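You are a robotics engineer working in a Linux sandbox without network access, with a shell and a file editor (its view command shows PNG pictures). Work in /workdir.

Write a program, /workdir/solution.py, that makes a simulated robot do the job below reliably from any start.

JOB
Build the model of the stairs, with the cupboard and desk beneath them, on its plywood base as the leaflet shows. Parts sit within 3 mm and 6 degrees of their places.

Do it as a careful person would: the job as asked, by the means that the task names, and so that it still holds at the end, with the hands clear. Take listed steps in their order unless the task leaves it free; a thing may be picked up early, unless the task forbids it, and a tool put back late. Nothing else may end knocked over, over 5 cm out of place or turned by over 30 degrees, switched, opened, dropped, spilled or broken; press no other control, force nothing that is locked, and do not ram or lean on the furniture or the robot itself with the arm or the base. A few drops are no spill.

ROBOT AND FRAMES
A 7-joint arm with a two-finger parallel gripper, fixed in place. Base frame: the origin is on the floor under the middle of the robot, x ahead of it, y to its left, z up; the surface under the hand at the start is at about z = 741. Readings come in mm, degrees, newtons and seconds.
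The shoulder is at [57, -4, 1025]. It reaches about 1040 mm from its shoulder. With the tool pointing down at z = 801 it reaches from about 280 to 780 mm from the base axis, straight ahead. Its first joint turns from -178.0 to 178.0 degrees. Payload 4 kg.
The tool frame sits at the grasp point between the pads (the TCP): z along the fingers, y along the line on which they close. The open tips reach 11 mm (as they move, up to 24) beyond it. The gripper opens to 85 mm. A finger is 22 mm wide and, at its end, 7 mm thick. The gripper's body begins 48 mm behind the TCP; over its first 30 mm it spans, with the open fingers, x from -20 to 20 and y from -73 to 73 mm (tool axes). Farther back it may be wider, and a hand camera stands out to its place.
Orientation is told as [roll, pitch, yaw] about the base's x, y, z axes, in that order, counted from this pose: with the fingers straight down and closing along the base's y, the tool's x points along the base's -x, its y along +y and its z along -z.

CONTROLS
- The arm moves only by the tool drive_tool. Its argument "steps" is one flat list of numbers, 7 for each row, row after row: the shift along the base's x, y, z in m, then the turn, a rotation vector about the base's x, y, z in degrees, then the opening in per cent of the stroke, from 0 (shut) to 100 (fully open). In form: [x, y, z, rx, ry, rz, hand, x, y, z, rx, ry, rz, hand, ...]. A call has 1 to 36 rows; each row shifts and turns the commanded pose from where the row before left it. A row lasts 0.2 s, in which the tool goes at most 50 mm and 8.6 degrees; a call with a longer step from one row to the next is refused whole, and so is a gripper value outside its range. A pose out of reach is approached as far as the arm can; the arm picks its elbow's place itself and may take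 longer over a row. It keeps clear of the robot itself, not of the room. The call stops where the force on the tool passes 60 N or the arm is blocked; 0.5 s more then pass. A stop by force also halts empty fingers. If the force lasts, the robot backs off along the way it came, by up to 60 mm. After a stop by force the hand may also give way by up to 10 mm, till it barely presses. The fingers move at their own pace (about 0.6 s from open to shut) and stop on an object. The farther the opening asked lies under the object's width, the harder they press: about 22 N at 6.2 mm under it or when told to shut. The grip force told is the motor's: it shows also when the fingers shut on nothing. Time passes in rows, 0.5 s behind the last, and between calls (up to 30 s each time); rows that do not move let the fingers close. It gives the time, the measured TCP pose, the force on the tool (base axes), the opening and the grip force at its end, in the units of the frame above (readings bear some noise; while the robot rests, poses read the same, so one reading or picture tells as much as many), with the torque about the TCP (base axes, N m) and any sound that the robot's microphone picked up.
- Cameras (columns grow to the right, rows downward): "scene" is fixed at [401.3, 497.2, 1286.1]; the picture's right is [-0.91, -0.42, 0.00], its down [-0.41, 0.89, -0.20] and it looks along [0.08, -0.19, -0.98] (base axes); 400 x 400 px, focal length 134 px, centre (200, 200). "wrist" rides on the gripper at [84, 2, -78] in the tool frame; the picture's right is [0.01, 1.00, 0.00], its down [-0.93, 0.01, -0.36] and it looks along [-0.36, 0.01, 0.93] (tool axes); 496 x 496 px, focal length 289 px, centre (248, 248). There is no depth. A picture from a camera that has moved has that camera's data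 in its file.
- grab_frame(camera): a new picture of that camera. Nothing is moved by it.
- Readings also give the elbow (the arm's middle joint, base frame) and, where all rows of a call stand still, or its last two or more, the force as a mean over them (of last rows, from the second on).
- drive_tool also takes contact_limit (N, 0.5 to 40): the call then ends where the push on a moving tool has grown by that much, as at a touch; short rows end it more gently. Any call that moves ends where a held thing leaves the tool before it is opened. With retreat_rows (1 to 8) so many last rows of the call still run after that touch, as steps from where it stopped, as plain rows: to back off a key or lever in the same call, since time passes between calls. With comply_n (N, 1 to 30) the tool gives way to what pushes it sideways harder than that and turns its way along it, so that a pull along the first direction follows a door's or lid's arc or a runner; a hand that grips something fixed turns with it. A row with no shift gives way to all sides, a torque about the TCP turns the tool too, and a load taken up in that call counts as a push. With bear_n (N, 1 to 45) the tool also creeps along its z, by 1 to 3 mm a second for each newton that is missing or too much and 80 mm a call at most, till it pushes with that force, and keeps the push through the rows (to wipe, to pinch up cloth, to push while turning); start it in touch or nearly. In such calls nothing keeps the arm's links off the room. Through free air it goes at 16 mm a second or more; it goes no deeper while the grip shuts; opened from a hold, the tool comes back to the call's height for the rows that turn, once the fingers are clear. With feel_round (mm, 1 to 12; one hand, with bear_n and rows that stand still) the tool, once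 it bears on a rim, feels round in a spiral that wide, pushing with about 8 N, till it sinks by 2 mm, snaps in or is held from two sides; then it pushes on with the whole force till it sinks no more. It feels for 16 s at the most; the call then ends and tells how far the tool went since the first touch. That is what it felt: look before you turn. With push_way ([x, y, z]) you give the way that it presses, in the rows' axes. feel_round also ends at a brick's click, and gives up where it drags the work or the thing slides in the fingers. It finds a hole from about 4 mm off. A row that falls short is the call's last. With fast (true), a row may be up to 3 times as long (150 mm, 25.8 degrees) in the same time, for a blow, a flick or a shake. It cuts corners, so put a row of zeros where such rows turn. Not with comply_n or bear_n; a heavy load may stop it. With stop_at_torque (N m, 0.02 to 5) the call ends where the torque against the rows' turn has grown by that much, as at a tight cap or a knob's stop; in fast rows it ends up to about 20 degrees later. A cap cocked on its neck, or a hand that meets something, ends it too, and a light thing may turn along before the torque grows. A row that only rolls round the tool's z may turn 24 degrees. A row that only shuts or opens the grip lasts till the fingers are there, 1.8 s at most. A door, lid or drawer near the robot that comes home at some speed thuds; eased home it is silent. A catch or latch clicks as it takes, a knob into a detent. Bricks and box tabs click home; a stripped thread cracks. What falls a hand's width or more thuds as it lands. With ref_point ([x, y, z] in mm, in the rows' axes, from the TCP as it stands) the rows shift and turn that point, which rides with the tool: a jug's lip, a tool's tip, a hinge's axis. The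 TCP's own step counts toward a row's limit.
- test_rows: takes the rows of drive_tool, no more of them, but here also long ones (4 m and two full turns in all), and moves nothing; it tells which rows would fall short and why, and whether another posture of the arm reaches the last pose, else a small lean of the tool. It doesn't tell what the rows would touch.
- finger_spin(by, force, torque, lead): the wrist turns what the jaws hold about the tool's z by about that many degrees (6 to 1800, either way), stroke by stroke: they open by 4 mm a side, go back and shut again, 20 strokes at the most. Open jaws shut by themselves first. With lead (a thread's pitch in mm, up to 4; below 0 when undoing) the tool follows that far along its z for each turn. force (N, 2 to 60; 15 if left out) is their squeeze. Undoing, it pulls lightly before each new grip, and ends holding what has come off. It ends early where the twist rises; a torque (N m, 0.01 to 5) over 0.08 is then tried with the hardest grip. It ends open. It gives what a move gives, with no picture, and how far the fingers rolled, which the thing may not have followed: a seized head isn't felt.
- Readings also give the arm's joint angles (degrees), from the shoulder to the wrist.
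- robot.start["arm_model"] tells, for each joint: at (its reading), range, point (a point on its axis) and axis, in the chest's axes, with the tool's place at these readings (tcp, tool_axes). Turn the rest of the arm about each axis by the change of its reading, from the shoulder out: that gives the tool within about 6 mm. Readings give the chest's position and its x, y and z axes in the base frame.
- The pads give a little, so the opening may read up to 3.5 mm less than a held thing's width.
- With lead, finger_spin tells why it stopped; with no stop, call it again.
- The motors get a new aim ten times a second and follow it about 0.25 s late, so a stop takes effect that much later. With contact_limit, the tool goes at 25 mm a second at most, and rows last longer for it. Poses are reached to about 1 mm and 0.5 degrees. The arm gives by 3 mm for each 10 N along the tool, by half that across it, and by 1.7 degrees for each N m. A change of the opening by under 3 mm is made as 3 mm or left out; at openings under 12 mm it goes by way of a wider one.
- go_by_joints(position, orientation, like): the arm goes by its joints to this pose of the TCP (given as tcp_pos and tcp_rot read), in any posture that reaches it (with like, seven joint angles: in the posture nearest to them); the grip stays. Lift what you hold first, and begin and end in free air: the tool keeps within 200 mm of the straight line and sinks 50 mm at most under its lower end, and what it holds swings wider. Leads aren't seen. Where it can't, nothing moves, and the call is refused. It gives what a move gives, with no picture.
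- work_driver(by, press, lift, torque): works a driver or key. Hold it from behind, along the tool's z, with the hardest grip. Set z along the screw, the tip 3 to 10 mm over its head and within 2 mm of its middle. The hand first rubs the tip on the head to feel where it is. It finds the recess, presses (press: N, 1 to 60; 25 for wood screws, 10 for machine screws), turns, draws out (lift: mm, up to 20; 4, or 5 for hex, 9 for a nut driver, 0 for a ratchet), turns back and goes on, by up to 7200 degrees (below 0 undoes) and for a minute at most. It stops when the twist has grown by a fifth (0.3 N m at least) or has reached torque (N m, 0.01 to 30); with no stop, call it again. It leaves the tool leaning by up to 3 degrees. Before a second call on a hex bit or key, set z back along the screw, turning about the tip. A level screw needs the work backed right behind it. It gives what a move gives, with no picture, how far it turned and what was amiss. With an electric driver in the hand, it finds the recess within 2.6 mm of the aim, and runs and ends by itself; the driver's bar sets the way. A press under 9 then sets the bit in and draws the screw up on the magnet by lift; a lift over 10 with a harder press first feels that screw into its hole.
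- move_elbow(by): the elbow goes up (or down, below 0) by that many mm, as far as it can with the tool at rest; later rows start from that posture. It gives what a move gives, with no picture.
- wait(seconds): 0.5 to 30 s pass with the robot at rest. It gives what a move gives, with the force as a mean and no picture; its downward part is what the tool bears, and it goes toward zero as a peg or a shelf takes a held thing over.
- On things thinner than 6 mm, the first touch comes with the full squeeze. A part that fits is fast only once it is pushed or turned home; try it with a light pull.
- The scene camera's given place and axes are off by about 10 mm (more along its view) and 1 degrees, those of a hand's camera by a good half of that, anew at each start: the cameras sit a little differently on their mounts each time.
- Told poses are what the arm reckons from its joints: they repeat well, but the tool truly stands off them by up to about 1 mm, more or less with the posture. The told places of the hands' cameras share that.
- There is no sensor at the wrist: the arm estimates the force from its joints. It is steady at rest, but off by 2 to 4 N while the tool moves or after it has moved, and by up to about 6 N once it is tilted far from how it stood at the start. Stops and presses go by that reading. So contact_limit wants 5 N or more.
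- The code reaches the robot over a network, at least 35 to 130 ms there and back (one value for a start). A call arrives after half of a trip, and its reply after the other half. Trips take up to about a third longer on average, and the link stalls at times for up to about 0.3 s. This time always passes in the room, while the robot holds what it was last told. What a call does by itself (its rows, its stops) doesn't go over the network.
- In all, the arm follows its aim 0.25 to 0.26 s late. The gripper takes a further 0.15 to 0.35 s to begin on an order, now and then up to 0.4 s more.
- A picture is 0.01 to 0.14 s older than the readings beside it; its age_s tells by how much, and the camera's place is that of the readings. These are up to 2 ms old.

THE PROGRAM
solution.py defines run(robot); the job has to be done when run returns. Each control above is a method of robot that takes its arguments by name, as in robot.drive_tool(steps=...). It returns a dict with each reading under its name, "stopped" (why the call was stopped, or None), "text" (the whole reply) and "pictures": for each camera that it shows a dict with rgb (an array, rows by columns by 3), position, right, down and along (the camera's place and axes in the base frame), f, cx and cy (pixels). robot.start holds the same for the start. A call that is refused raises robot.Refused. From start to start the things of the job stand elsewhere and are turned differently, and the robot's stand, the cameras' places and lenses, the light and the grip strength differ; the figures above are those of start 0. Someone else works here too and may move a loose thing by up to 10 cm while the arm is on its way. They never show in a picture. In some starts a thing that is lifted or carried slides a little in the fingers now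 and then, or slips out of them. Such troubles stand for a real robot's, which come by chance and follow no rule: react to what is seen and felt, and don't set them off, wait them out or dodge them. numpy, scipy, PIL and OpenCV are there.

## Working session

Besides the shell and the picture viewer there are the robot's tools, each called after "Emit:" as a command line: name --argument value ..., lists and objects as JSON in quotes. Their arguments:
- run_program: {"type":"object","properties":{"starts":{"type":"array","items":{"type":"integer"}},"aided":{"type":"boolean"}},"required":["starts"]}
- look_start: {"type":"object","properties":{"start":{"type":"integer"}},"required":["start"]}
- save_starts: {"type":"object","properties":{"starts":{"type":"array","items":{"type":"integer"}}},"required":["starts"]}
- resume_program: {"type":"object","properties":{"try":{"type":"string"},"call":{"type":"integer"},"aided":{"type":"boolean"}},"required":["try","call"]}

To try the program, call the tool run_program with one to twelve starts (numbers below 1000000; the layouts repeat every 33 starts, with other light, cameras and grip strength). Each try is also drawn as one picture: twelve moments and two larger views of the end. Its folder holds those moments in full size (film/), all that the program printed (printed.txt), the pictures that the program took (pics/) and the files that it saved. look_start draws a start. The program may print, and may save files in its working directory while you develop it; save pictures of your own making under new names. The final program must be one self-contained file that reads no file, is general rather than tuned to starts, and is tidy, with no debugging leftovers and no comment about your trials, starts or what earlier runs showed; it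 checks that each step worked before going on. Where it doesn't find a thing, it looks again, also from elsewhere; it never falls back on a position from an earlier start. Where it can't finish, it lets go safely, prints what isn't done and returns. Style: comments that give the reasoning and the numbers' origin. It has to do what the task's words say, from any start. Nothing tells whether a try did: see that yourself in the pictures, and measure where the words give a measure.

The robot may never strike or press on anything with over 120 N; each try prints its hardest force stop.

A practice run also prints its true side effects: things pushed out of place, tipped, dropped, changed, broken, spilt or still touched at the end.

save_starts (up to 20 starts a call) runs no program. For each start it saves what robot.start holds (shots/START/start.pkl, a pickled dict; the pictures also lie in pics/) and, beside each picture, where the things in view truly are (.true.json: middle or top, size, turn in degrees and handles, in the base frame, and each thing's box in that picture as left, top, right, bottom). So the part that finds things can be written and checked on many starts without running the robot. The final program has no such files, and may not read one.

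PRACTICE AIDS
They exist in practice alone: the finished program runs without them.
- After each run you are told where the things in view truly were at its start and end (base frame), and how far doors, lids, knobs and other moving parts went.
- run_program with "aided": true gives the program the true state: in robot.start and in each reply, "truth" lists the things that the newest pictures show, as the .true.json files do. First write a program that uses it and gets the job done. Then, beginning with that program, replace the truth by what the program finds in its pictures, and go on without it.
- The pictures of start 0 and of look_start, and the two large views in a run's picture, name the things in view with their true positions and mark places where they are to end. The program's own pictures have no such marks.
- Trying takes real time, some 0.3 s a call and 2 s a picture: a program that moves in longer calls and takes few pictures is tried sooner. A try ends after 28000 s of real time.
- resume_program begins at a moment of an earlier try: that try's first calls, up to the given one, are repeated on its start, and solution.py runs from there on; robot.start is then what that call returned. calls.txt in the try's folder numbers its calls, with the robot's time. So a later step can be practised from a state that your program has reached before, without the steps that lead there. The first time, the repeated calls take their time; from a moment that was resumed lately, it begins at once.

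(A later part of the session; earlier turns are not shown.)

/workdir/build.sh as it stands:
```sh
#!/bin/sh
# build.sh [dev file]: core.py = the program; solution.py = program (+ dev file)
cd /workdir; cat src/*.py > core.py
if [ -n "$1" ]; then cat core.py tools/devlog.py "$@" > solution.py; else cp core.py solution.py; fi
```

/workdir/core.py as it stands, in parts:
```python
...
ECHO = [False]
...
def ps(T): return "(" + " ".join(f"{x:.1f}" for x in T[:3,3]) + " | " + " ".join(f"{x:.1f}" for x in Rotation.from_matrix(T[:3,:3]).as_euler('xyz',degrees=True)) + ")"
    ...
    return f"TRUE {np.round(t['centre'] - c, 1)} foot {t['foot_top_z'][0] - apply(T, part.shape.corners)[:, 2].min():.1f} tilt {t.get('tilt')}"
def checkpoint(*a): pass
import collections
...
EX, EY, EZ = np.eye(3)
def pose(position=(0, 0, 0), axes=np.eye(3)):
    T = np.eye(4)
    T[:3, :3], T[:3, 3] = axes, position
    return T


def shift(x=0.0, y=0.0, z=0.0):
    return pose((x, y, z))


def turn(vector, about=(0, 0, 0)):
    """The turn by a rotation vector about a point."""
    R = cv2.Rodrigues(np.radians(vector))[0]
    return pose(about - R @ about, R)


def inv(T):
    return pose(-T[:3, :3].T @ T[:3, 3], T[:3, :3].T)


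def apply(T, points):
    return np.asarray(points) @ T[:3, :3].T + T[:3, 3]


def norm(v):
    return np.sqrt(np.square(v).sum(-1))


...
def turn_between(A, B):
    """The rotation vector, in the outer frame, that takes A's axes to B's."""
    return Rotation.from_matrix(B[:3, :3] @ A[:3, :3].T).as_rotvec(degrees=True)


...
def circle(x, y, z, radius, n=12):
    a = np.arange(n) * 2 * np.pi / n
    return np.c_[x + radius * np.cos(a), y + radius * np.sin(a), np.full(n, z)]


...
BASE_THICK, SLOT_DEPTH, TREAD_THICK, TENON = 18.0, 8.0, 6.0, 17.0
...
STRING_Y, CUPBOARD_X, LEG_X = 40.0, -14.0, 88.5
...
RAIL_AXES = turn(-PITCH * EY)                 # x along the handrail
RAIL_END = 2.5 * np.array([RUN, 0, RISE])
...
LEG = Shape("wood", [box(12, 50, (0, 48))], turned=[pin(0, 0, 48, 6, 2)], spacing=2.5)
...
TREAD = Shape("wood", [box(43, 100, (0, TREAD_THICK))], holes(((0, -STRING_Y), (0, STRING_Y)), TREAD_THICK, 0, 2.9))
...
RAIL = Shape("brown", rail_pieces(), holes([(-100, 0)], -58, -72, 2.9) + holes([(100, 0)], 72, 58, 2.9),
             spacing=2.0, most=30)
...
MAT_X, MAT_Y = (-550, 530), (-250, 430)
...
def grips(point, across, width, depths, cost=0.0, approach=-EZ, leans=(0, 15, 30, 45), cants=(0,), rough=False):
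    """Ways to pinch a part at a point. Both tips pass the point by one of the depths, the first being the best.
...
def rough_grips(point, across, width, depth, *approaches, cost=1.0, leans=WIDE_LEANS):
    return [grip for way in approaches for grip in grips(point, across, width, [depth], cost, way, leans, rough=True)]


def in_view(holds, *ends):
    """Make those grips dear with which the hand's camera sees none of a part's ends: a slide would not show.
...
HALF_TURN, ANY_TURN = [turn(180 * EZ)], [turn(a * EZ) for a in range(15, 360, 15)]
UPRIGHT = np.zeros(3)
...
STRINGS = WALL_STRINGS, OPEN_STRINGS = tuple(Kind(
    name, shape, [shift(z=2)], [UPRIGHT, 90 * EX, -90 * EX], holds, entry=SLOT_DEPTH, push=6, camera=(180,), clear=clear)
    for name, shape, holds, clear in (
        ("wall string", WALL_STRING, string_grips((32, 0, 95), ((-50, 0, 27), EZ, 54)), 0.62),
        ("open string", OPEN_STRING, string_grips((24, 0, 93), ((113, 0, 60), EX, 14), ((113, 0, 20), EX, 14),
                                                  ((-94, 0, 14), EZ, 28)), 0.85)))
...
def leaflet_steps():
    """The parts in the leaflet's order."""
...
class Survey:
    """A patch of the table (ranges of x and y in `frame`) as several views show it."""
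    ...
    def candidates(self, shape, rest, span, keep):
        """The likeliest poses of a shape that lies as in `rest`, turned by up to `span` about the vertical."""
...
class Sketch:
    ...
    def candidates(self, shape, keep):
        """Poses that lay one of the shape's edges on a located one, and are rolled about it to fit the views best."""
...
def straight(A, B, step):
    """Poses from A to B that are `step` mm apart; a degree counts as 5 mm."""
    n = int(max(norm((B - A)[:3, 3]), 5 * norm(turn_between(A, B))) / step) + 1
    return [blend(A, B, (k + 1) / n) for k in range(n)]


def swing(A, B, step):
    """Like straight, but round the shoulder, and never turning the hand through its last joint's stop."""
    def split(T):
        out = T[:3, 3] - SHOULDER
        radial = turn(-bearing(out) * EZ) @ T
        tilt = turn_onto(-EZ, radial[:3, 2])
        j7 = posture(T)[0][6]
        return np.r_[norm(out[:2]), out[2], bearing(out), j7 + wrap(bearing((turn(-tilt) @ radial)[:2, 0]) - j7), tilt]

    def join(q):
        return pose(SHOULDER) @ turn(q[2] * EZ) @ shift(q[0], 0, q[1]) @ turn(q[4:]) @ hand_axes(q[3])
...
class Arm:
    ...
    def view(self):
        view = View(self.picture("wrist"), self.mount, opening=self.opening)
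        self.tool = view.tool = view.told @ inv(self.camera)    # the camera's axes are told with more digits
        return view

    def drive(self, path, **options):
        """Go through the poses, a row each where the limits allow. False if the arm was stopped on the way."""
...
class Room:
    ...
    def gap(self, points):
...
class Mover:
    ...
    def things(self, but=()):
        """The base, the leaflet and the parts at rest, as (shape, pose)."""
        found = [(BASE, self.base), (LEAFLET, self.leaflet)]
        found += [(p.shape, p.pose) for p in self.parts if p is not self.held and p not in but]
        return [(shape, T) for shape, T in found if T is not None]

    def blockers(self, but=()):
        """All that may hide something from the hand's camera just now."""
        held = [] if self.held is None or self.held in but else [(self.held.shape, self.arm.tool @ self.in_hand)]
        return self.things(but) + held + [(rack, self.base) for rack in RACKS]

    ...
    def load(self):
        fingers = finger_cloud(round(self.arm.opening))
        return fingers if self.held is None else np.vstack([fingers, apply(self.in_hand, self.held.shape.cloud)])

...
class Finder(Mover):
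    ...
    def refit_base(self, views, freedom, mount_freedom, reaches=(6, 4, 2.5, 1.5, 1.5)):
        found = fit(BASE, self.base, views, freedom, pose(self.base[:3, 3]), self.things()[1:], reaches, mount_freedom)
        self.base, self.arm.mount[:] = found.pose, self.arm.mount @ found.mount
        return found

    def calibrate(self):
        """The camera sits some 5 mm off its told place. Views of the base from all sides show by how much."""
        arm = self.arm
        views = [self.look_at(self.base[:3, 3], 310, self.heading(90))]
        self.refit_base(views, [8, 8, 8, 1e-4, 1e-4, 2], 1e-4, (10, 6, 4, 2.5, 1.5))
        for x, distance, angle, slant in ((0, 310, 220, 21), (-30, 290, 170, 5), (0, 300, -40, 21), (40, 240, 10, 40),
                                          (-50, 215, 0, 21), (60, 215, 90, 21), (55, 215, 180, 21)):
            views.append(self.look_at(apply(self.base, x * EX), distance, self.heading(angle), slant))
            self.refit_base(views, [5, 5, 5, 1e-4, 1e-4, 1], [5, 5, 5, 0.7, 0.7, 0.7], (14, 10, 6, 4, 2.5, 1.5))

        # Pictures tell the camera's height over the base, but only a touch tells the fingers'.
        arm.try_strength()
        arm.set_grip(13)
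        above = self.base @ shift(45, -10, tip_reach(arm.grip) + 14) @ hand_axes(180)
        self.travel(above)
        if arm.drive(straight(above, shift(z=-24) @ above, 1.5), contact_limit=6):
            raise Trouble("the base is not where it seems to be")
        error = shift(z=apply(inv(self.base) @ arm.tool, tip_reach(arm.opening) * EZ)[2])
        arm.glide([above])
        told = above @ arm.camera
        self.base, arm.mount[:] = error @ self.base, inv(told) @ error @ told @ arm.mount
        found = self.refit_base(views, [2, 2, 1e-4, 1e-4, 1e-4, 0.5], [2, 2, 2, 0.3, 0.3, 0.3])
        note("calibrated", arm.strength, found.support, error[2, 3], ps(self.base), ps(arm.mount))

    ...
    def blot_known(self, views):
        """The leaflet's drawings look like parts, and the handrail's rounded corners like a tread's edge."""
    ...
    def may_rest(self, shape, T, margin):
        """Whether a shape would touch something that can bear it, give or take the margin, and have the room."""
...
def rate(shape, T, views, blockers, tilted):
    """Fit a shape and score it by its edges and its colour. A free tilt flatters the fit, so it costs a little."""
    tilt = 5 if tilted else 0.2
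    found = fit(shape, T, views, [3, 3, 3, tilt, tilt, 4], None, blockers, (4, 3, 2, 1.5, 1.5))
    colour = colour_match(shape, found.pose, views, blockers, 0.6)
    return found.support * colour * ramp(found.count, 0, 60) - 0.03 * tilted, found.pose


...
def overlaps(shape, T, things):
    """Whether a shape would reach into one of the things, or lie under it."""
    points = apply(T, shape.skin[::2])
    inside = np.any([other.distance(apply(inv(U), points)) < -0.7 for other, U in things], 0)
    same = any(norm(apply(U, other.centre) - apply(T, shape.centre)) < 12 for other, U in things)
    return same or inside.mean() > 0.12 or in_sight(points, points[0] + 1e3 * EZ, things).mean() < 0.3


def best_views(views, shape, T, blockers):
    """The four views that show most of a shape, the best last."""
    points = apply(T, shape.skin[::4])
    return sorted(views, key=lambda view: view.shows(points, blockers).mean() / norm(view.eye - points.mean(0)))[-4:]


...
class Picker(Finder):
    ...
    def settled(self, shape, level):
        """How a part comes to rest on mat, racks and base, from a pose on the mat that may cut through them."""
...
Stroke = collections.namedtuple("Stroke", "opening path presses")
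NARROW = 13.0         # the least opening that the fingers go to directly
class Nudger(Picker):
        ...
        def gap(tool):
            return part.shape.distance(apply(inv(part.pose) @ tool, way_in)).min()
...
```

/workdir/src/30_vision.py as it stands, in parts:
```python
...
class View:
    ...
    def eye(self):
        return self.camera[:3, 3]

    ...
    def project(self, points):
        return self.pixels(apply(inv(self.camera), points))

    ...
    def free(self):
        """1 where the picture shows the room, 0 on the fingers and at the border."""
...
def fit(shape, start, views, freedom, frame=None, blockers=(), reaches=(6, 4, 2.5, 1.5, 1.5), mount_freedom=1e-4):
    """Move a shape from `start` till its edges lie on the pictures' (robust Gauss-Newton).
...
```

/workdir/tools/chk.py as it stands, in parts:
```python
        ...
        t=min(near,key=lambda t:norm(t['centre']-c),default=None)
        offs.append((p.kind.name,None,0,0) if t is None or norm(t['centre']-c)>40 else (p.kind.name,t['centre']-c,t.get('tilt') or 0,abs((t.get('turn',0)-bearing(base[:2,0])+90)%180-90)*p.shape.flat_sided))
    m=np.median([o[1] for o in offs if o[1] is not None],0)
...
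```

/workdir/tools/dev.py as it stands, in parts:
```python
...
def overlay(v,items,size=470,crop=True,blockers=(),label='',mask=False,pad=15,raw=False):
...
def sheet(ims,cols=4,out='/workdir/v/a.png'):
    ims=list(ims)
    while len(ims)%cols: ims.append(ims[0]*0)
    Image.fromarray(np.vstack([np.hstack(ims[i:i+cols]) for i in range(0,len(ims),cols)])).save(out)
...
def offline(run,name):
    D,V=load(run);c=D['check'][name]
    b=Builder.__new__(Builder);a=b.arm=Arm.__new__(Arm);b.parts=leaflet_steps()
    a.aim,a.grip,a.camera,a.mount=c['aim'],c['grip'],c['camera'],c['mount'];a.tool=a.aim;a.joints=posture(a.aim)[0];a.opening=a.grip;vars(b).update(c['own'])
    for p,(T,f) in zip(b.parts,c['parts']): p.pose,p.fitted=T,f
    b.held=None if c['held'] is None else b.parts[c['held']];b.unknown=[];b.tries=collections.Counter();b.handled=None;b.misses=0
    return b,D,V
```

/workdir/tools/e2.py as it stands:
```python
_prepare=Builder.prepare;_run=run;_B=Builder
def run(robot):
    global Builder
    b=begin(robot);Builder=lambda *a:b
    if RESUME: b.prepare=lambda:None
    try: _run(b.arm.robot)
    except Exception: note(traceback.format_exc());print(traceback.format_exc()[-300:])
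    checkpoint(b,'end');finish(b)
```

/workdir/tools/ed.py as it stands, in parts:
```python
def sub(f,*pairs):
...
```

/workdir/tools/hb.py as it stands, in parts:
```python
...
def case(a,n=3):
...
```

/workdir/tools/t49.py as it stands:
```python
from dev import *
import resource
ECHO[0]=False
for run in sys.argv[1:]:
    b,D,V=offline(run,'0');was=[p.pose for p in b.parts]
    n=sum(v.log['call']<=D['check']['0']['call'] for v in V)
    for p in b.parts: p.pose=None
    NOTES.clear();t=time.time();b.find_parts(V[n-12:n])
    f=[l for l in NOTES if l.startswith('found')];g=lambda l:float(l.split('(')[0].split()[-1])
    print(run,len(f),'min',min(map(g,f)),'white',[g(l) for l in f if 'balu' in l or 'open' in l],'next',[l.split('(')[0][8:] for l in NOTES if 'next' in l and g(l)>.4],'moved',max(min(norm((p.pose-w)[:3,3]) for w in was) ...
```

```bash
cd /workdir/tools; cat > t50.py <<'E'
from dev import *
ECHO[0]=False
ims=[]
for run in sys.argv[1:]:
    b,D,V=offline(run,'0');leg=b.parts[1];T=leg.pose;leg.pose=None
    notes=open(f'/workdir/runs/{run}/notes.txt').read().split('\n')
    h=[l for l in notes if l.startswith(' hunt')][0];first=int(h.split('[')[1].split(',')[0])
    views=V[first-12:first];print(run,ps(inv(b.top)@T),first)
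    b.blot_known(views);s=Survey(views,b.top,MAT_X,MAT_Y)
    c=s.candidates(LEG,shift(),360,40)
    for k,U in enumerate(c):
        if k<8 or norm((U-T)[:3,3])<20: print(k,ps(inv(b.top)@U),b.may_rest(LEG,U,12))
    bv=best_views(views,LEG,T,b.blockers());print(rate(LEG,T,bv,b.blockers(),False)[0])
    ims+=[overlay(v,[(LEG,T)],300,pad=40) for v in bv]
sheet(ims)
E
python3 t50.py 033_start81 033_start82; python3 chk.py 033_start82 -v | cut -c1-900
```

```text
033_start81 (-176.7 -157.8 -0.1 | 0.1 0.0 1.5) 21
0 (-24.0 46.0 0.0 | 0.0 0.0 -90.0) False
1 (16.0 46.0 0.0 | 0.0 0.0 -90.0) False
2 (-72.0 46.0 0.0 | 0.0 0.0 -90.0) False
3 (-4.0 46.0 0.0 | 0.0 0.0 -90.0) False
4 (-58.0 46.0 0.0 | 0.0 0.0 -90.0) False
5 (86.0 46.0 0.0 | 0.0 0.0 90.0) False
6 (-176.0 -158.0 0.0 | 0.0 0.0 -180.0) True
7 (50.0 46.0 0.0 | 0.0 0.0 90.0) False
0.5982715895934828
033_start82 (-177.1 -201.4 -0.2 | -0.3 -0.2 -3.6) 21
0 (70.0 46.0 -0.0 | 0.0 0.0 -90.0) False
1 (80.0 46.0 0.0 | 0.0 0.0 -90.0) False
2 (44.0 46.0 -0.0 | 0.0 0.0 -90.0) False
3 (-76.0 46.0 0.0 | 0.0 0.0 -90.0) False
4 (-64.0 46.0 -0.0 | 0.0 0.0 -90.0) False
5 (32.0 46.0 0.0 | 0.0 0.0 -90.0) False
6 (-54.0 46.0 0.0 | 0.0 0.0 -90.0) False
7 (8.0 46.0 0.0 | 0.0 0.0 -90.0) False
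12 (-178.0 -200.0 0.0 | 0.0 0.0 174.0) True
0.561916553554878
['baluster', 'model cupboard', 'model desk leg', 'model desk lid', 'model desk well', 'newel post', 'open string', 'stair tread', 'wall string'] []
_start82 frame [-0.   0.8  0.5] worst (1.0, 'tread') tilt (0, 'wall string') turn (52.6, 'wall string') unlisted ['newel post', 'handrail']
```

View /workdir/v/a.png

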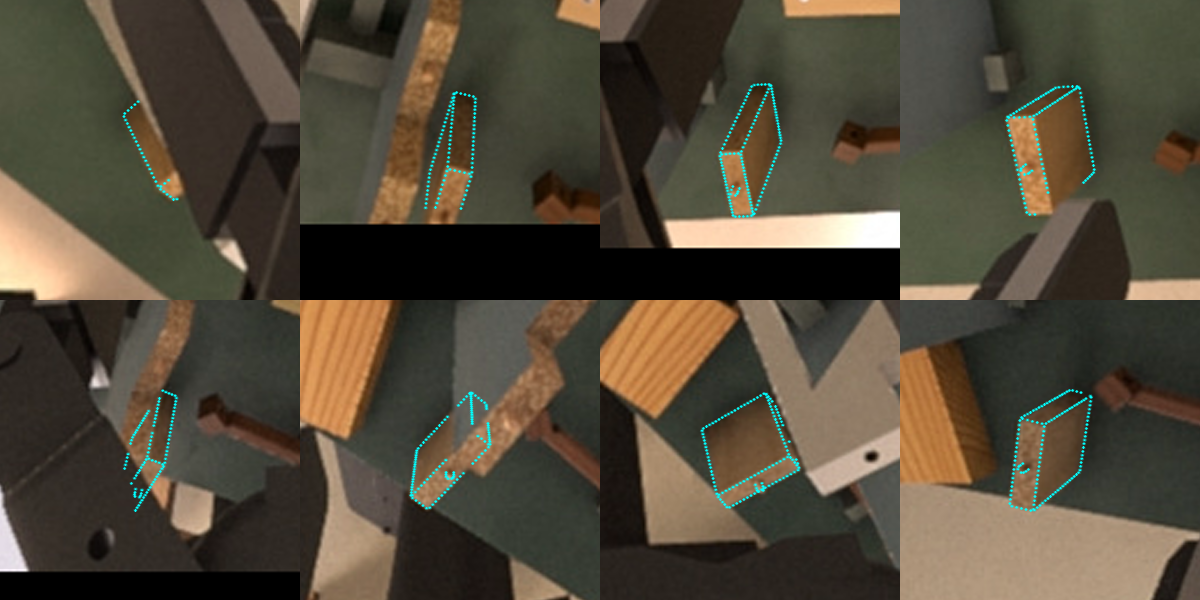

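```bash
cd /workdir/tools; cat ed.py; python3 - <<'E'
from ed import sub
sub('70', '''            for T in survey.candidates(shape, rest, 0 if upright_post else 360, keep):
                if self.may_rest(shape, T, 12):
                    near = best_views(survey.views, shape, T, blockers)
                    scored += [rate(shape, T, near, blockers, tilted) for tilted in (False, True)]
''', '''            starts = survey.candidates(shape, rest, 0 if upright_post else 360, 4 * keep)
            for T in itertools.islice((T for T in starts if self.may_rest(shape, T, 12)), keep):
                near = best_views(survey.views, shape, T, blockers)
                scored += [rate(shape, T, near, blockers, tilted) for tilted in (False, True)]
''')
E
cd ..; ./build.sh tools/e2.py; cd tools; sed -i 's/n=sum(v.log\[.call.\]<=D\[.check.\]\[.0.\]\[.call.\] for v in V)/n=21/' t49.py; python3 t49.py 033_start81 033_start82 033_start83 033_start84 033_start99; python3 - <<'E'
import pickle
D=pickle.load(open('/workdir/runs/033_start82/log.pkl','rb'))
for t in D['log'][-1]['truth'][:4]: print(t)
E
```

```text
def sub(f,*pairs):
    import glob
    f,=glob.glob(f'/workdir/src/{f}*');s=open(f).read()
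    for a,b in zip(pairs[::2],pairs[1::2]):
        if isinstance(a,tuple):
            i=s.index(a[0]);j=s.index(a[1],i) if a[1] else len(s);s=s[:i]+b+s[j:]
        else:
            assert s.count(a)==1,(s.count(a),a);s=s.replace(a,b)
    open(f,'w').write(s)
033_start81 19 min 0.59 white [0.78, 0.71, 0.7, 0.66, 0.65] next ['tread 0.41 '] moved 1.4 46 s 440 MB
033_start82 19 min 0.42 white [0.74, 0.75, 0.74, 0.7, 0.54] next ['tread 0.47 '] moved 0.2 50 s 548 MB
033_start83 19 min 0.63 white [0.83, 0.8, 0.8, 0.78, 0.74] next ['tread 0.49 '] moved 0.1 50 s 580 MB
033_start84 19 min 0.6 white [0.86, 0.77, 0.74, 0.74, 0.73] next ['tread 0.43 '] moved 0.0 50 s 580 MB
033_start99 19 min 0.63 white [0.79, 0.82, 0.79, 0.77, 0.74] next ['tread 0.47 '] moved 0.1 53 s 582 MB
{'name': 'model cupboard', 'centre': [390.0, 407.0, 793.0], 'size': [60.0, 50.0, 56.0], 'yaw': -52.0, 'tilt': 0, 'foot_top_z': [765.0, 821.0]}
{'name': 'model desk leg', 'centre': [447.0, 332.0, 784.0], 'size': [12.0, 50.0, 54.0], 'yaw': -53.0, 'tilt': 0, 'foot_top_z': [757.0, 811.0]}
{'name': 'model desk well', 'centre': [426.0, 360.0, 812.0], 'size': [89.0, 50.0, 14.0], 'yaw': 127.0, 'tilt': 0, 'foot_top_z': [805.0, 819.0]}
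{'name': 'model desk lid', 'centre': [423.0, 358.0, 814.0], 'size': [89.0, 56.0, 16.0], 'yaw': -53.0, 'tilt': 0, 'foot_top_z': [806.0, 822.0]}
```

```bash
cd /workdir; sed -i "s/t.get('turn',0)/t.get('yaw',0)/" tools/chk.py; (cd tools; python3 chk.py 033)
cat > tools/final.py <<'E'
# final.py : src without the dev notes -> /workdir/final.py
import ast,glob,re
s=''.join(open(f).read() for f in sorted(glob.glob('/workdir/src/*.py')) if '05_dev' not in f)
def dev(n):
    if isinstance(n,ast.Expr) and isinstance(n.value,ast.Call) and isinstance(n.value.func,ast.Name): return n.value.func.id in('note','mark','checkpoint')
    return isinstance(n,(ast.For,ast.If)) and not n.orelse and all(map(dev,n.body))
drop=set()
for n in ast.walk(ast.parse(s)):
    if dev(n): drop|=set(range(n.lineno,n.end_lineno+1))
s=''.join(l for k,l in enumerate(s.splitlines(True),1) if k not in drop)
s=s.replace('found = self.refit_base(views, [2, 2,','self.refit_base(views, [2, 2,')
ast.parse(s);open('/workdir/final.py','w').write(s);print(len(s.splitlines()),'lines')
E
python3 tools/final.py; awk 'length>120 {print FILENAME":"FNR": "length": "$0}' final.py; python3 -m pyflakes final.py 2>&1 | head
```

```text
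start110 frame [-0.1  0.   0.3] worst (0.7, 'desk well') tilt (0, 'wall string') turn (0.7, 'tread') unlisted ['tread', 'newel post', 'handrail']
_start74 frame [ 0.6 -0.2  0.5] worst (1.0, 'baluster') tilt (0, 'wall string') turn (0.6, 'desk lid') unlisted ['newel post', 'handrail']
_start77 frame [0.2 0.1 0.3] worst (1.0, 'baluster') tilt (0, 'wall string') turn (0.1, 'wall string') unlisted ['tread', 'newel post', 'handrail']
_start80 frame [-0.5 -1.   1.2] worst (1.1, 'newel post') tilt (1, 'newel post') turn (0.0, 'wall string') unlisted ['tread', 'newel post', 'handrail']
_start81 frame [0.3 0.6 0.8] worst (1.2, 'baluster') tilt (1, 'newel post') turn (0.6, 'open string') unlisted ['tread', 'newel post', 'handrail']
_start82 frame [-0.   0.8  0.5] worst (1.0, 'tread') tilt (0, 'wall string') turn (0.6, 'cupboard') unlisted ['newel post', 'handrail']
_start83 frame [ 0.6 -1.1  0.3] worst (0.8, 'newel post') tilt (0, 'wall string') turn (0.8, 'tread') unlisted ['tread', 'newel post', 'handrail']
_start84 frame [-0.  -0.1  0.6] worst (1.0, 'baluster') tilt (0, 'wall string') turn (0.8, 'desk well') unlisted ['tread', 'newel post', 'handrail']
_start85 frame [-0.1  0.6  0.6] worst (0.9, 'baluster') tilt (0, 'wall string') turn (0.1, 'wall string') unlisted ['newel post', 'handrail']
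_start99 frame [ 0.2 -0.1  1. ] worst (1.2, 'wall string') tilt (0, 'wall string') turn (0.6, 'tread') unlisted ['tread', 'newel post', 'handrail']
2407 lines
final.py:374: 123:                 (16, [(y + 7, tip - 6), (y + 11.5, tip - 6), (y + 13.3, tip - 11), (y + 14, tip - 38), (y + 7, tip - 38)]),
final.py:510: 121:     name, shape, [shift(z=2)], [UPRIGHT, 90 * EX, -90 * EX], holds, entry=SLOT_DEPTH, push=6, camera=(180,), clear=clear)
final.py:518: 121:     [grip for y in (0, -17, 17, -36, 36) for grip in grips((0, y, 0), EX, 43, [5, 0.4, -1.2], abs(y) / 25, cants=(0, 6))]
final.py:523: 122:     name, shape, [shift(z=5)], [90 * EY], holds, entry=TENON, push=8, camera=(90, 150, -150), clear=clear, twins=ANY_TURN)
final.py:533: 124:         s * RAIL_AXES[:3, 0], RAIL_AXES[:3, 2], 10, 7, EY, -EY, cost=abs(s) / 40, leans=(0, 15, 30))], RAIL_END, -RAIL_END),
final.py:882: 125:         seeing = [view for view in self.views if view.project(point).min() > 0 and view.project(point).max() < len(view.rgb)]
final.py:934: 122:                     rolls[:, :3, :3] = Rotation.from_euler("z", np.arange(steps)[:, None] * 2 * np.pi / steps).as_matrix()
final.py:1327: 122:         ways = [swing(arm.aim, pose(lift * way) @ arm.aim, 25) for way in (EZ, -arm.aim[:3, 2], *circle(0, 0, 1, 0.6, 8))]
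final.py:1372: 125:         """How much of its outline has to show for a part to count as seen. After each failure less: it may just be faint."""
final.py:1389: 122:         drops, asides = [pose(d * down) for d in range(0, 16, 3)], [pose(d * np.cross(EY, down)) for d in range(-6, 7, 3)]
final.py:1408: 121:         """A part that has slid or turned in the fingers may still be in its rack. Lift it till it is seen to be free."""
final.py:1526: 121:         rim = [(x, 0, 0, 1) for x in range(-195, 196, 39)] + [(210 * s, h, -s, 0) for s in (-1, 1) for h in (15, 35, 55)]
final.py:1558: 123:         if off_bench or height < -margin or min(height, bearers.gap(points)) > margin or overlaps(shape, T, self.things()):
final.py:1687: 126:         moves += [(turn(roll * T[:3, :3] @ shape.long_axis, centre), True) for roll in range(30, 360, 30) if shape.flat_sided]
final.py:1900: 123:         """A function that tells, for places (x, y) in the model frame, how far it is to the things or the bench's edge."""
final.py:1912: 122:         """For each heading, `count` places on the mat clear of the things, for a part lying as in `rest`; the best first.
final.py:1922: 121:             cost = drawbacks + 25 / np.maximum(free - 6, 1e-3) + norm(turn_between(part.pose, self.top @ R @ rest)) / 180
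final.py:1951: 129:                 if all(norm(turn_between(rest, self.settled(shape, pose(off) @ T @ face))) < 2 for off in circle(0, 0, 0, 6, 4)):
final.py:1998: 121:         """Set aside one of the one or two loose parts that keep the hand from this one. False if that would not help."""
final.py:2095: 122:         """The strokes that would bring a slide about by pressing on a low, level part: the pads grip better than the mat.
final.py:2106: 131:             for tool, offset in itertools.product(self.fingertips(slide.way, opening), (-8, -3, 2, 5, 8) if rolls else (0, 6, 12)):
final.py:2111: 130:                 tool = pose((slide.way[:3, 3] - tips.mean(0) + offset * ahead) * (1, 1, 0) + (top - tips[:, 2].min()) * EZ) @ tool
final.py:2117: 127:                     yield Stroke(opening, [shift(z=25) @ tool] + [(M @ M if rolls else M) @ tool for M in slide.motions], True)
final.py:2120: 121:         """The best slide and its stroke, or None. Unless it has to help surely, it need only give more room or reach."""
final.py:2154: 121:         arm.drive(straight(above, shift(z=-6 * presses) @ start, 2 if presses else 5), contact_limit=5 if presses else 8)
final.py:2189: 128:         T, pin_, blockers = model @ inv(self.base) @ tread.pose, model @ tread.place @ shift(y=STRING_Y), self.blockers([tread])
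final.py:2190: 127:         fits = [(fit(TREAD, turn(angle * EZ, pin_[:3, 3]) @ T, [view], [0.3, 0.3, 0.05, 0.05, 0.05, 3], pin_, blockers), angle)
final.py:2279: 127:         """Right a string that leans in its slots, without lifting it: others may rest on it. False if that is not the case."""
final.py:2281: 121:         if part.kind not in STRINGS or norm((part.pose - place)[:3, 3]) > 4 or norm(turn_between(place, part.pose)) > 12:
final.py:2407: 122:     print(f"Not done; still to be fitted: {', '.join(missing)}." if missing else "All 19 parts are seen in their places.")
python3.13: No module named pyflakes
```

```bash
cd /workdir/tools; cat > ../src/00_doc.py <<'E'
"""Builds the model stairs, with the cupboard and desk beneath them, on their plywood base.

The order is the leaflet's: cupboard and desk leg, desk well, lid, both strings, treads, balusters, newel
posts, handrail.

1. The base is found, the hand's camera is calibrated on it, and its height is taken by a touch.
2. Pictures of the whole mat give the places of the leaflet and of the 19 parts.
3. Each part is measured again just before it is gripped, once more in the fingers, and then lowered onto its
   pins or into its slots under a force limit. A picture has to show it in its place before the next is taken.
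4. A part that has been moved or has slipped is searched for. If it lies badly, it is nudged free or put down
   for a new grip.
5. The finished model is looked over from its open sides.

Sizes are those of the kit and the hand as the pictures show them. The weights in the costs only rank choices
that have all passed the reach and clearance tests.
"""
E
python3 - <<'E'
from ed import sub
sub('20', '''                (16, [(y + 7, tip - 6), (y + 11.5, tip - 6), (y + 13.3, tip - 11), (y + 14, tip - 38), (y + 7, tip - 38)]),
''','''                (16, [(y + 7, tip - 6), (y + 11.5, tip - 6), (y + 13.3, tip - 11), (y + 14, tip - 38),
                      (y + 7, tip - 38)]),
''')
sub('25','''# Near the bench the hand can lean 55 degrees with its camera up and 38 with it down: a quarter turn in all.''',
'''# Near the bench the hand can lean 61 degrees with its camera up and 43 with it down: a good quarter turn in all.''',
'''    name, shape, [shift(z=2)], [UPRIGHT, 90 * EX, -90 * EX], holds, entry=SLOT_DEPTH, push=6, camera=(180,), clear=clear)
''','''    name, shape, [shift(z=2)], [UPRIGHT, 90 * EX, -90 * EX], holds,
    entry=SLOT_DEPTH, push=6, camera=(180,), clear=clear)
''',
'''    [grip for y in (0, -17, 17, -36, 36) for grip in grips((0, y, 0), EX, 43, [5, 0.4, -1.2], abs(y) / 25, cants=(0, 6))]
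''','''    [grip for y in (0, -17, 17, -36, 36) for grip in
     grips((0, y, 0), EX, 43, [5, 0.4, -1.2], abs(y) / 25, cants=(0, 6))]
''',
'''    name, shape, [shift(z=5)], [90 * EY], holds, entry=TENON, push=8, camera=(90, 150, -150), clear=clear, twins=ANY_TURN)
''','''    name, shape, [shift(z=5)], [90 * EY], holds,
    entry=TENON, push=8, camera=(90, 150, -150), clear=clear, twins=ANY_TURN)
''',
'''    + in_view([grip for s in (0, -36, 36) for grip in rough_grips(
        s * RAIL_AXES[:3, 0], RAIL_AXES[:3, 2], 10, 7, EY, -EY, cost=abs(s) / 40, leans=(0, 15, 30))], RAIL_END, -RAIL_END),
''','''    + in_view([grip for s in (0, -36, 36) for grip in
               rough_grips(s * RAIL_AXES[:3, 0], RAIL_AXES[:3, 2], 10, 7, EY, -EY,
                           cost=abs(s) / 40, leans=(0, 15, 30))], RAIL_END, -RAIL_END),
''')
sub('40','''        seeing = [view for view in self.views if view.project(point).min() > 0 and view.project(point).max() < len(view.rgb)]
''','''        seeing = [view for view in self.views if all(0 < pixel < len(view.rgb) for pixel in view.project(point))]
''',
'''                    rolls = np.tile(np.eye(4), (steps, 1, 1))
                    rolls[:, :3, :3] = Rotation.from_euler("z", np.arange(steps)[:, None] * 2 * np.pi / steps).as_matrix()
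''','''                    rolls, angles = np.tile(np.eye(4), (steps, 1, 1)), np.arange(steps) * 2 * np.pi / steps
                    rolls[:, :3, :3] = Rotation.from_euler("z", angles[:, None]).as_matrix()
''')
sub('60','''        ways = [swing(arm.aim, pose(lift * way) @ arm.aim, 25) for way in (EZ, -arm.aim[:3, 2], *circle(0, 0, 1, 0.6, 8))]
''','''        ways = [swing(arm.aim, pose(lift * way) @ arm.aim, 25)
                for way in (EZ, -arm.aim[:3, 2], *circle(0, 0, 1, 0.6, 8))]
''',
'''"""How much of its outline has to show for a part to count as seen. After each failure less: it may just be faint."""''',
'''"""How much of its outline has to show for a part to count as seen. Less after each try: it may be faint."""''',
'''        drops, asides = [pose(d * down) for d in range(0, 16, 3)], [pose(d * np.cross(EY, down)) for d in range(-6, 7, 3)]
''','''        drops = [pose(d * down) for d in range(0, 16, 3)]
        asides = [pose(d * np.cross(EY, down)) for d in range(-6, 7, 3)]
''',
'''"""A part that has slid or turned in the fingers may still be in its rack. Lift it till it is seen to be free."""''',
'''"""A part that has slid or turned in the fingers may still be in its rack. Lift it till it is seen free."""''')
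sub('70','''        rim = [(x, 0, 0, 1) for x in range(-195, 196, 39)] + [(210 * s, h, -s, 0) for s in (-1, 1) for h in (15, 35, 55)]
''','''        rim = [(x, 0, 0, 1) for x in range(-195, 196, 39)]
        rim += [(210 * s, h, -s, 0) for s in (-1, 1) for h in (15, 35, 55)]
''',
'''        if off_bench or height < -margin or min(height, bearers.gap(points)) > margin or overlaps(shape, T, self.things()):
''','''        borne = height > -margin and min(height, bearers.gap(points)) < margin
        if off_bench or not borne or overlaps(shape, T, self.things()):
''',
'''        moves += [(turn(roll * T[:3, :3] @ shape.long_axis, centre), True) for roll in range(30, 360, 30) if shape.flat_sided]
''','''        if shape.flat_sided:
            moves += [(turn(roll * T[:3, :3] @ shape.long_axis, centre), True) for roll in range(30, 360, 30)]
''')
sub('80','''"""A function that tells, for places (x, y) in the model frame, how far it is to the things or the bench's edge."""''',
'''"""A function that tells how far places (x, y) in the model frame are from the things or the bench's edge."""''',
'''"""For each heading, `count` places on the mat clear of the things, for a part lying as in `rest`; the best first.

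        A good one is roomy, within easy reach, off the bench's edge, and on the part's way to the model.''',
'''"""For each heading, `count` places on the mat clear of the things, for a part lying as in `rest`.

        The best come first: roomy, within easy reach, off the bench's edge, and on the part's way to the model.''',
'''            cost = drawbacks + 25 / np.maximum(free - 6, 1e-3) + norm(turn_between(part.pose, self.top @ R @ rest)) / 180
''','''            turned = norm(turn_between(part.pose, self.top @ R @ rest))
            cost = drawbacks + 25 / np.maximum(free - 6, 1e-3) + turned / 180
''',
'''                if all(norm(turn_between(rest, self.settled(shape, pose(off) @ T @ face))) < 2 for off in circle(0, 0, 0, 6, 4)):
''','''                beside = (self.settled(shape, pose(off) @ T @ face) for off in circle(0, 0, 0, 6, 4))
                if all(norm(turn_between(rest, other)) < 2 for other in beside):
''',
'''"""Set aside one of the one or two loose parts that keep the hand from this one. False if that would not help."""''',
'''"""Set aside one of up to two loose parts that keep the hand from this one. False if that would not help."""''')
sub('85','''"""The strokes that would bring a slide about by pressing on a low, level part: the pads grip better than the mat.

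        To turn it, both fingers have to press, and far apart.''','''"""The strokes that would bring a slide about by pressing on a low, level part.

        It follows because the pads grip better than the mat. To turn it, both fingers have to press, and far apart.''',
'''        for opening in (66, 36) if turns else (NARROW,):
''','''        offsets = (-8, -3, 2, 5, 8) if rolls else (0, 6, 12)
        for opening in (66, 36) if turns else (NARROW,):
''',
'''opening), (-8, -3, 2, 5, 8) if rolls else (0, 6, 12)):''','''opening), offsets):''',
'''                tool = pose((slide.way[:3, 3] - tips.mean(0) + offset * ahead) * (1, 1, 0) + (top - tips[:, 2].min()) * EZ) @ tool
''','''                dx, dy, _ = slide.way[:3, 3] - tips.mean(0) + offset * ahead
                tool = shift(dx, dy, top - tips[:, 2].min()) @ tool
''',
'''                    yield Stroke(opening, [shift(z=25) @ tool] + [(M @ M if rolls else M) @ tool for M in slide.motions], True)
''','''                    path = [(M @ M if rolls else M) @ tool for M in slide.motions]
                    yield Stroke(opening, [shift(z=25) @ tool] + path, True)
''',
'''"""The best slide and its stroke, or None. Unless it has to help surely, it need only give more room or reach."""''',
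'''"""The best slide and its stroke, or None. Unless it has to help surely, it need only give room or reach."""''',
'''        arm.drive(straight(above, shift(z=-6 * presses) @ start, 2 if presses else 5), contact_limit=5 if presses else 8)
''','''        if presses:
            arm.drive(straight(above, shift(z=-6) @ start, 2), contact_limit=5)
        else:
            arm.drive(straight(above, start, 5), contact_limit=8)
''')
sub('90','''        T, pin_, blockers = model @ inv(self.base) @ tread.pose, model @ tread.place @ shift(y=STRING_Y), self.blockers([tread])
        fits = [(fit(TREAD, turn(angle * EZ, pin_[:3, 3]) @ T, [view], [0.3, 0.3, 0.05, 0.05, 0.05, 3], pin_, blockers), angle)
''','''        T, pivot = model @ inv(self.base) @ tread.pose, model @ tread.place @ shift(y=STRING_Y)
        freedom, blockers = [0.3, 0.3, 0.05, 0.05, 0.05, 3], self.blockers([tread])
        fits = [(fit(TREAD, turn(angle * EZ, pivot[:3, 3]) @ T, [view], freedom, pivot, blockers), angle)
''',
'''"""Right a string that leans in its slots, without lifting it: others may rest on it. False if that is not the case."""''',
'''"""Right a string that leans in its slots without lifting it, for others may rest on it. Else False."""''',
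'''        if part.kind not in STRINGS or norm((part.pose - place)[:3, 3]) > 4 or norm(turn_between(place, part.pose)) > 12:
''','''        in_slots = norm((part.pose - place)[:3, 3]) < 4 and norm(turn_between(place, part.pose)) < 12
        if part.kind not in STRINGS or not in_slots:
''',
'''    print(f"Not done; still to be fitted: {', '.join(missing)}." if missing else "All 19 parts are seen in their places.")''',
'''    print(f"Not done; still to be fitted: {', '.join(missing)}." if missing else "All parts are seen in their places.")''')
E
cd ..; python3 tools/final.py; awk 'length>120 {print FILENAME":"FNR": "length": "$0}' final.py; head -30 final.py | tail -16
cat > tools/lint.py <<'E'
import ast,sys,builtins,collections
s=open('/workdir/final.py').read();t=ast.parse(s)
loads=collections.Counter(n.id for n in ast.walk(t) if isinstance(n,ast.Name) and isinstance(n.ctx,ast.Load))
attrs=collections.Counter(n.attr for n in ast.walk(t) if isinstance(n,ast.Attribute) and isinstance(n.ctx,ast.Load))
defined=set(dir(builtins))
for n in ast.walk(t):
    if isinstance(n,(ast.FunctionDef,ast.ClassDef)):
        defined.add(n.name)
        if not loads[n.name] and not attrs[n.name] and n.name not in('run','__init__'): print('unused def',n.name)
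    if isinstance(n,ast.Name) and isinstance(n.ctx,ast.Store):
        defined.add(n.id)
        if not loads[n.id] and n.id!='_': print('unused name',n.id,n.lineno)
    if isinstance(n,ast.Attribute) and isinstance(n.ctx,ast.Store) and not attrs[n.attr]: print('unused attr',n.attr,n.lineno)
    if isinstance(n,ast.arg): defined.add(n.arg)
    if isinstance(n,ast.ExceptHandler): defined.add(n.name)
    if isinstance(n,(ast.Import,ast.ImportFrom)):
        for a in n.names:
            defined.add(a.asname or a.name)
            if not loads[a.asname or a.name]: print('unused import',a.name)
    if isinstance(n,ast.FunctionDef):
        L={m.id for m in ast.walk(n) if isinstance(m,ast.Name) and isinstance(m.ctx,ast.Load)}
        for m in ast.walk(n):
            if isinstance(m,ast.Name) and isinstance(m.ctx,ast.Store) and m.id not in L and m.id!='_': print('unused local',m.id,m.lineno)
            if isinstance(m,ast.arg) and m.arg not in L and m.arg not in('self','T'): print('unused arg',m.arg,m.lineno)
print('undefined',set(loads)-defined)
E
python3 tools/lint.py
cd tools; python3 - <<'E'
from dev import *
import glob
for d in sorted(glob.glob('/workdir/runs/033*')):
    D=pickle.load(open(d+'/log.pkl','rb'));c=apply(D['base']@leaflet_steps()[18].place,RAIL.centre)
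    x=[(k-len(D['log']),(np.array(t['centre'])-c).round(1),t['tilt']) for k,l in enumerate(D['log']) for t in l['truth'] or [] if 'rail' in t['name'] and k>len(D['log'])-9]
    print(d[-8:],x[-2:])
E
```

```text
2443 lines
that have all passed the reach and clearance tests.
"""
import collections
import contextlib
import functools
import heapq
import itertools

import cv2
import numpy as np
from scipy.optimize import linprog
from scipy.spatial import ConvexHull
from scipy.spatial.transform import Rotation

# ----------------------------------------------------------------------------
# Rigid geometry. A pose is a 4 x 4 matrix; lengths are in mm, angles in degrees.
unused arg room 2122
unused name ENOUGH 1178
unused name CELL 802
unused name LEVEL_STEP 802
undefined set()
start110 [(-6, array([-1.1,  0.5, 14.3]), 1), (-5, array([-0.1,  0.5,  0.3]), 0)]
_start74 [(-6, array([ 0.9, -1.3, 10.5]), 3), (-5, array([ 0.9, -0.3,  0.5]), 0)]
_start77 [(-6, array([-1.3, -0.4, 15.3]), 1), (-5, array([-0.3, -0.4,  0.3]), 0)]
_start80 [(-6, array([-1.2,  0.4, 16.2]), 1), (-5, array([-2.2,  1.4,  6.2]), 3)]
_start81 []
_start82 [(-8, array([0.1, 0.3, 0.5]), 0), (-5, array([0.1, 0.3, 0.5]), 0)]
_start83 [(-6, array([ 0. ,  0.4, 12.3]), 1), (-5, array([ 1. , -0.6,  0.3]), 0)]
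_start84 []
_start85 [(-6, array([-1.8,  1.7, 16.6]), 1), (-5, array([-0.8,  0.7,  0.6]), 0)]
_start99 [(-6, array([-0.1,  0. , 14. ]), 1), (-5, array([-0.1,  0. ,  1. ]), 0)]
```

```bash
cd /workdir; awk '/== checkpoint 18 /,0' runs/033_start80/notes.txt | cut -c1-170 | tail -62; cd tools; python3 - <<'E'
from dev import *
D=pickle.load(open('/workdir/runs/033_start80/log.pkl','rb'));c=apply(D['base']@leaflet_steps()[18].place,RAIL.centre)
n=len(D['log']);print(n)
for k,l in enumerate(D['log']):
    if k>n-10: print(k,l['call'],[((np.array(t['centre'])-c).round(1),t['tilt']) for t in l['truth'] if 'rail' in t['name']],len(l['truth']))
E
```

```text
== checkpoint 18 call 457 t 964.20 real 1711
stopover 8.13 (300.0 -180.0 16.8 | -37.8 27.2 70.5)
pick handrail 8.13 1.65 0.93 5.55 26 26 (-35.6 -19.9 -23.1 | 80.5 31.8 162.3)
 remeasure 137 0.71 (11.7 -176.1 -0.2 | -90.5 -0.1 -32.1)
 remeasure 138 0.72 (11.8 -175.8 -0.2 | -90.4 -0.1 -32.1)
 at (-0.1 0.3 0.4 | 0.1 0.0 -0.0) [-1.3  1.1  0.6]
 shut 10.10 (-0.1 0.2 0.5 | 0.1 0.0 -0.0) [-1.4  1.2  0.9] 24.10 5.15
 held 139 0.75 95 (0.2 -0.1 -0.2 | -0.8 -0.1 -0.2) 10.10 TRUE [-0.2 -0.2  1.7] foot 0.6 tilt 90
 way [  12 -176   24] [  47 -167   20] [  64 -221   58] [  97 -231   66] [ 305 -146   53] [ 300 -180   47]
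 way [ 300 -180   47] [ 300 -180   47]
 held 140 0.63 94 (0.1 -0.0 -0.2 | -0.8 -0.1 -0.2) 10.10 
 down (0.9 -4.7 3.5 | -0.3 0.0 -0.2) [ 1.  -0.5  3.6] False J [ -6.  67.  20.  82. -48.  93. -93.] [ 443.9  -49.  1189. ]
pick handrail 3.77 0.90 2.14 0.73 28 28 (-30.2 0.0 -5.7 | 180.0 0.0 180.0)
 remeasure 141 0.73 (304.2 -180.3 8.9 | 0.3 32.8 90.0)
 remeasure 142 0.78 (303.9 -180.0 8.8 | 0.5 33.0 90.2)
 at (-0.5 0.8 0.0 | -0.1 -0.2 0.1) [ 0.   0.2 -0.7]
 shut 12.00 (-0.6 0.9 0.1 | -0.1 -0.2 0.1) [-0.1  0.1 -0.5] 23.50 7.15
 held 143 0.80 69 (0.2 0.0 0.2 | 0.1 0.8 -0.1) 12.00 TRUE [-0.5 -0.4  1.7] foot -106.1 tilt 33
 way [ 304 -180   32] [  45 -228  134] [  25 -213  134] [-18 -71 190] [ -2 -40 204]
 held 144 0.73 67 (-0.1 0.0 -0.5 | 0.2 1.4 -0.1) 12.00 TRUE [-0.6 -0.1  2. ] foot -0.3 tilt 1
 sight 144 0.75 520 (-0.3 -0.3 0.3 | 0.0 -0.0 -0.1)
 hover (-0.0 0.2 13.8 | -0.1 0.2 0.0) [-0.9  0.6  0.7]
 held 145 0.72 67 (-0.1 0.1 -0.5 | 0.1 1.3 -0.1) 12.00 TRUE [-1.   0.3  2.3] foot 0.2 tilt 1
 sight 145 0.76 504 (-0.1 -0.2 0.2 | -0.0 -0.0 -0.1)
 hover (-0.3 0.3 14.1 | -0.0 0.1 0.0) [-0.8  0.5  0.6]
 down (-0.8 0.9 3.0 | 0.2 -0.2 0.0) [-0.7  0.   0.3] True
 sight 146 0.75 616 (-0.2 -0.4 0.4 | -0.0 0.0 -0.1)
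INSPECT handrail 0.70 (-0.2 0.2 0.3 | -0.0 -0.2 -0.1) TRUE [-1.7  1.5  5.8] foot 0.6 tilt 3
== checkpoint 19 call 506 t 1090.40 real 1942
REVIEW cupboard 0.53 161 (0.1 0.7 -0.5 | 0.1 0.1 0.3) 147
REVIEW desk leg 0.72 78 (0.3 0.2 0.0 | -0.0 -0.2 -0.8) 147
REVIEW desk well 0.51 53 (-0.0 0.2 -0.1 | -0.0 0.0 0.5) 147
REVIEW desk lid 0.55 244 (0.2 0.4 -0.1 | 0.2 -0.2 0.7) 147
REVIEW wall string 0.67 238 (0.3 0.1 0.2 | 0.1 -0.1 -0.0) 147
REVIEW open string 0.74 656 (0.5 0.4 -0.3 | -0.0 -0.2 -0.2) 147
REVIEW tread 0.61 252 (0.4 0.4 -0.4 | 0.0 -0.4 -0.3) 147
REVIEW tread 0.64 237 (-0.0 0.1 -0.5 | -0.1 -0.1 -0.3) 147
REVIEW tread 0.60 250 (0.4 0.0 -0.6 | -0.2 -0.2 -0.3) 147
REVIEW tread 0.60 252 (0.2 0.3 -0.5 | -0.0 -0.4 -0.3) 147
REVIEW tread 0.59 224 (-0.3 0.4 -0.5 | -0.1 -0.1 0.2) 147
REVIEW tread 0.64 331 (-0.2 0.6 -0.4 | -0.1 -0.1 0.1) 147
REVIEW baluster 0.70 300 (0.2 -0.2 -0.1 | -0.0 -0.1 -0.0) 147
REVIEW baluster 0.68 320 (0.4 0.1 -0.3 | -0.0 -0.1 -0.0) 147
REVIEW baluster 0.68 315 (0.6 0.2 -0.5 | 0.3 -0.3 -0.0) 147
REVIEW baluster 0.72 326 (0.8 0.8 -0.4 | 0.4 -0.5 -0.0) 147
REVIEW newel post 0.77 275 (0.6 0.9 -0.3 | -0.2 -0.1 -0.0) 147
REVIEW newel post 0.81 310 (0.2 0.3 0.3 | 0.0 -0.9 0.0) 147
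REVIEW handrail 0.35 473 (0.1 -1.6 0.4 | -0.3 -0.4 -1.4) 147
 doubt 0.32 (0.3 -1.9 0.3 | -1.8 -0.3 -2.5)
== checkpoint end call 518 t 1120.70 real 1975
151
142 490 [(array([ 127.8, -311.6, -167.8]), 33)] 13
143 495 [(array([ 127.8, -310.6, -143.8]), 33)] 13
144 498 [(array([-0.2, -0.6, 29.2]), 1)] 15
145 500 [(array([-1.2,  0.4, 16.2]), 1)] 15
146 506 [(array([-2.2,  1.4,  6.2]), 3)] 15
147 510 [] 16
148 512 [] 16
149 515 [] 16
150 517 [] 16
```

```bash
cd /workdir/tools; python3 - <<'E'
from dev import *
D,V=load('033_start80');T=D['base']@leaflet_steps()[18].place
sheet([overlay(V[k],[(RAIL,T)],520,pad=40 if k<147 else 15) for k in (145,146,147,148,149,150)],3)
E
```

```text
(no output)
```

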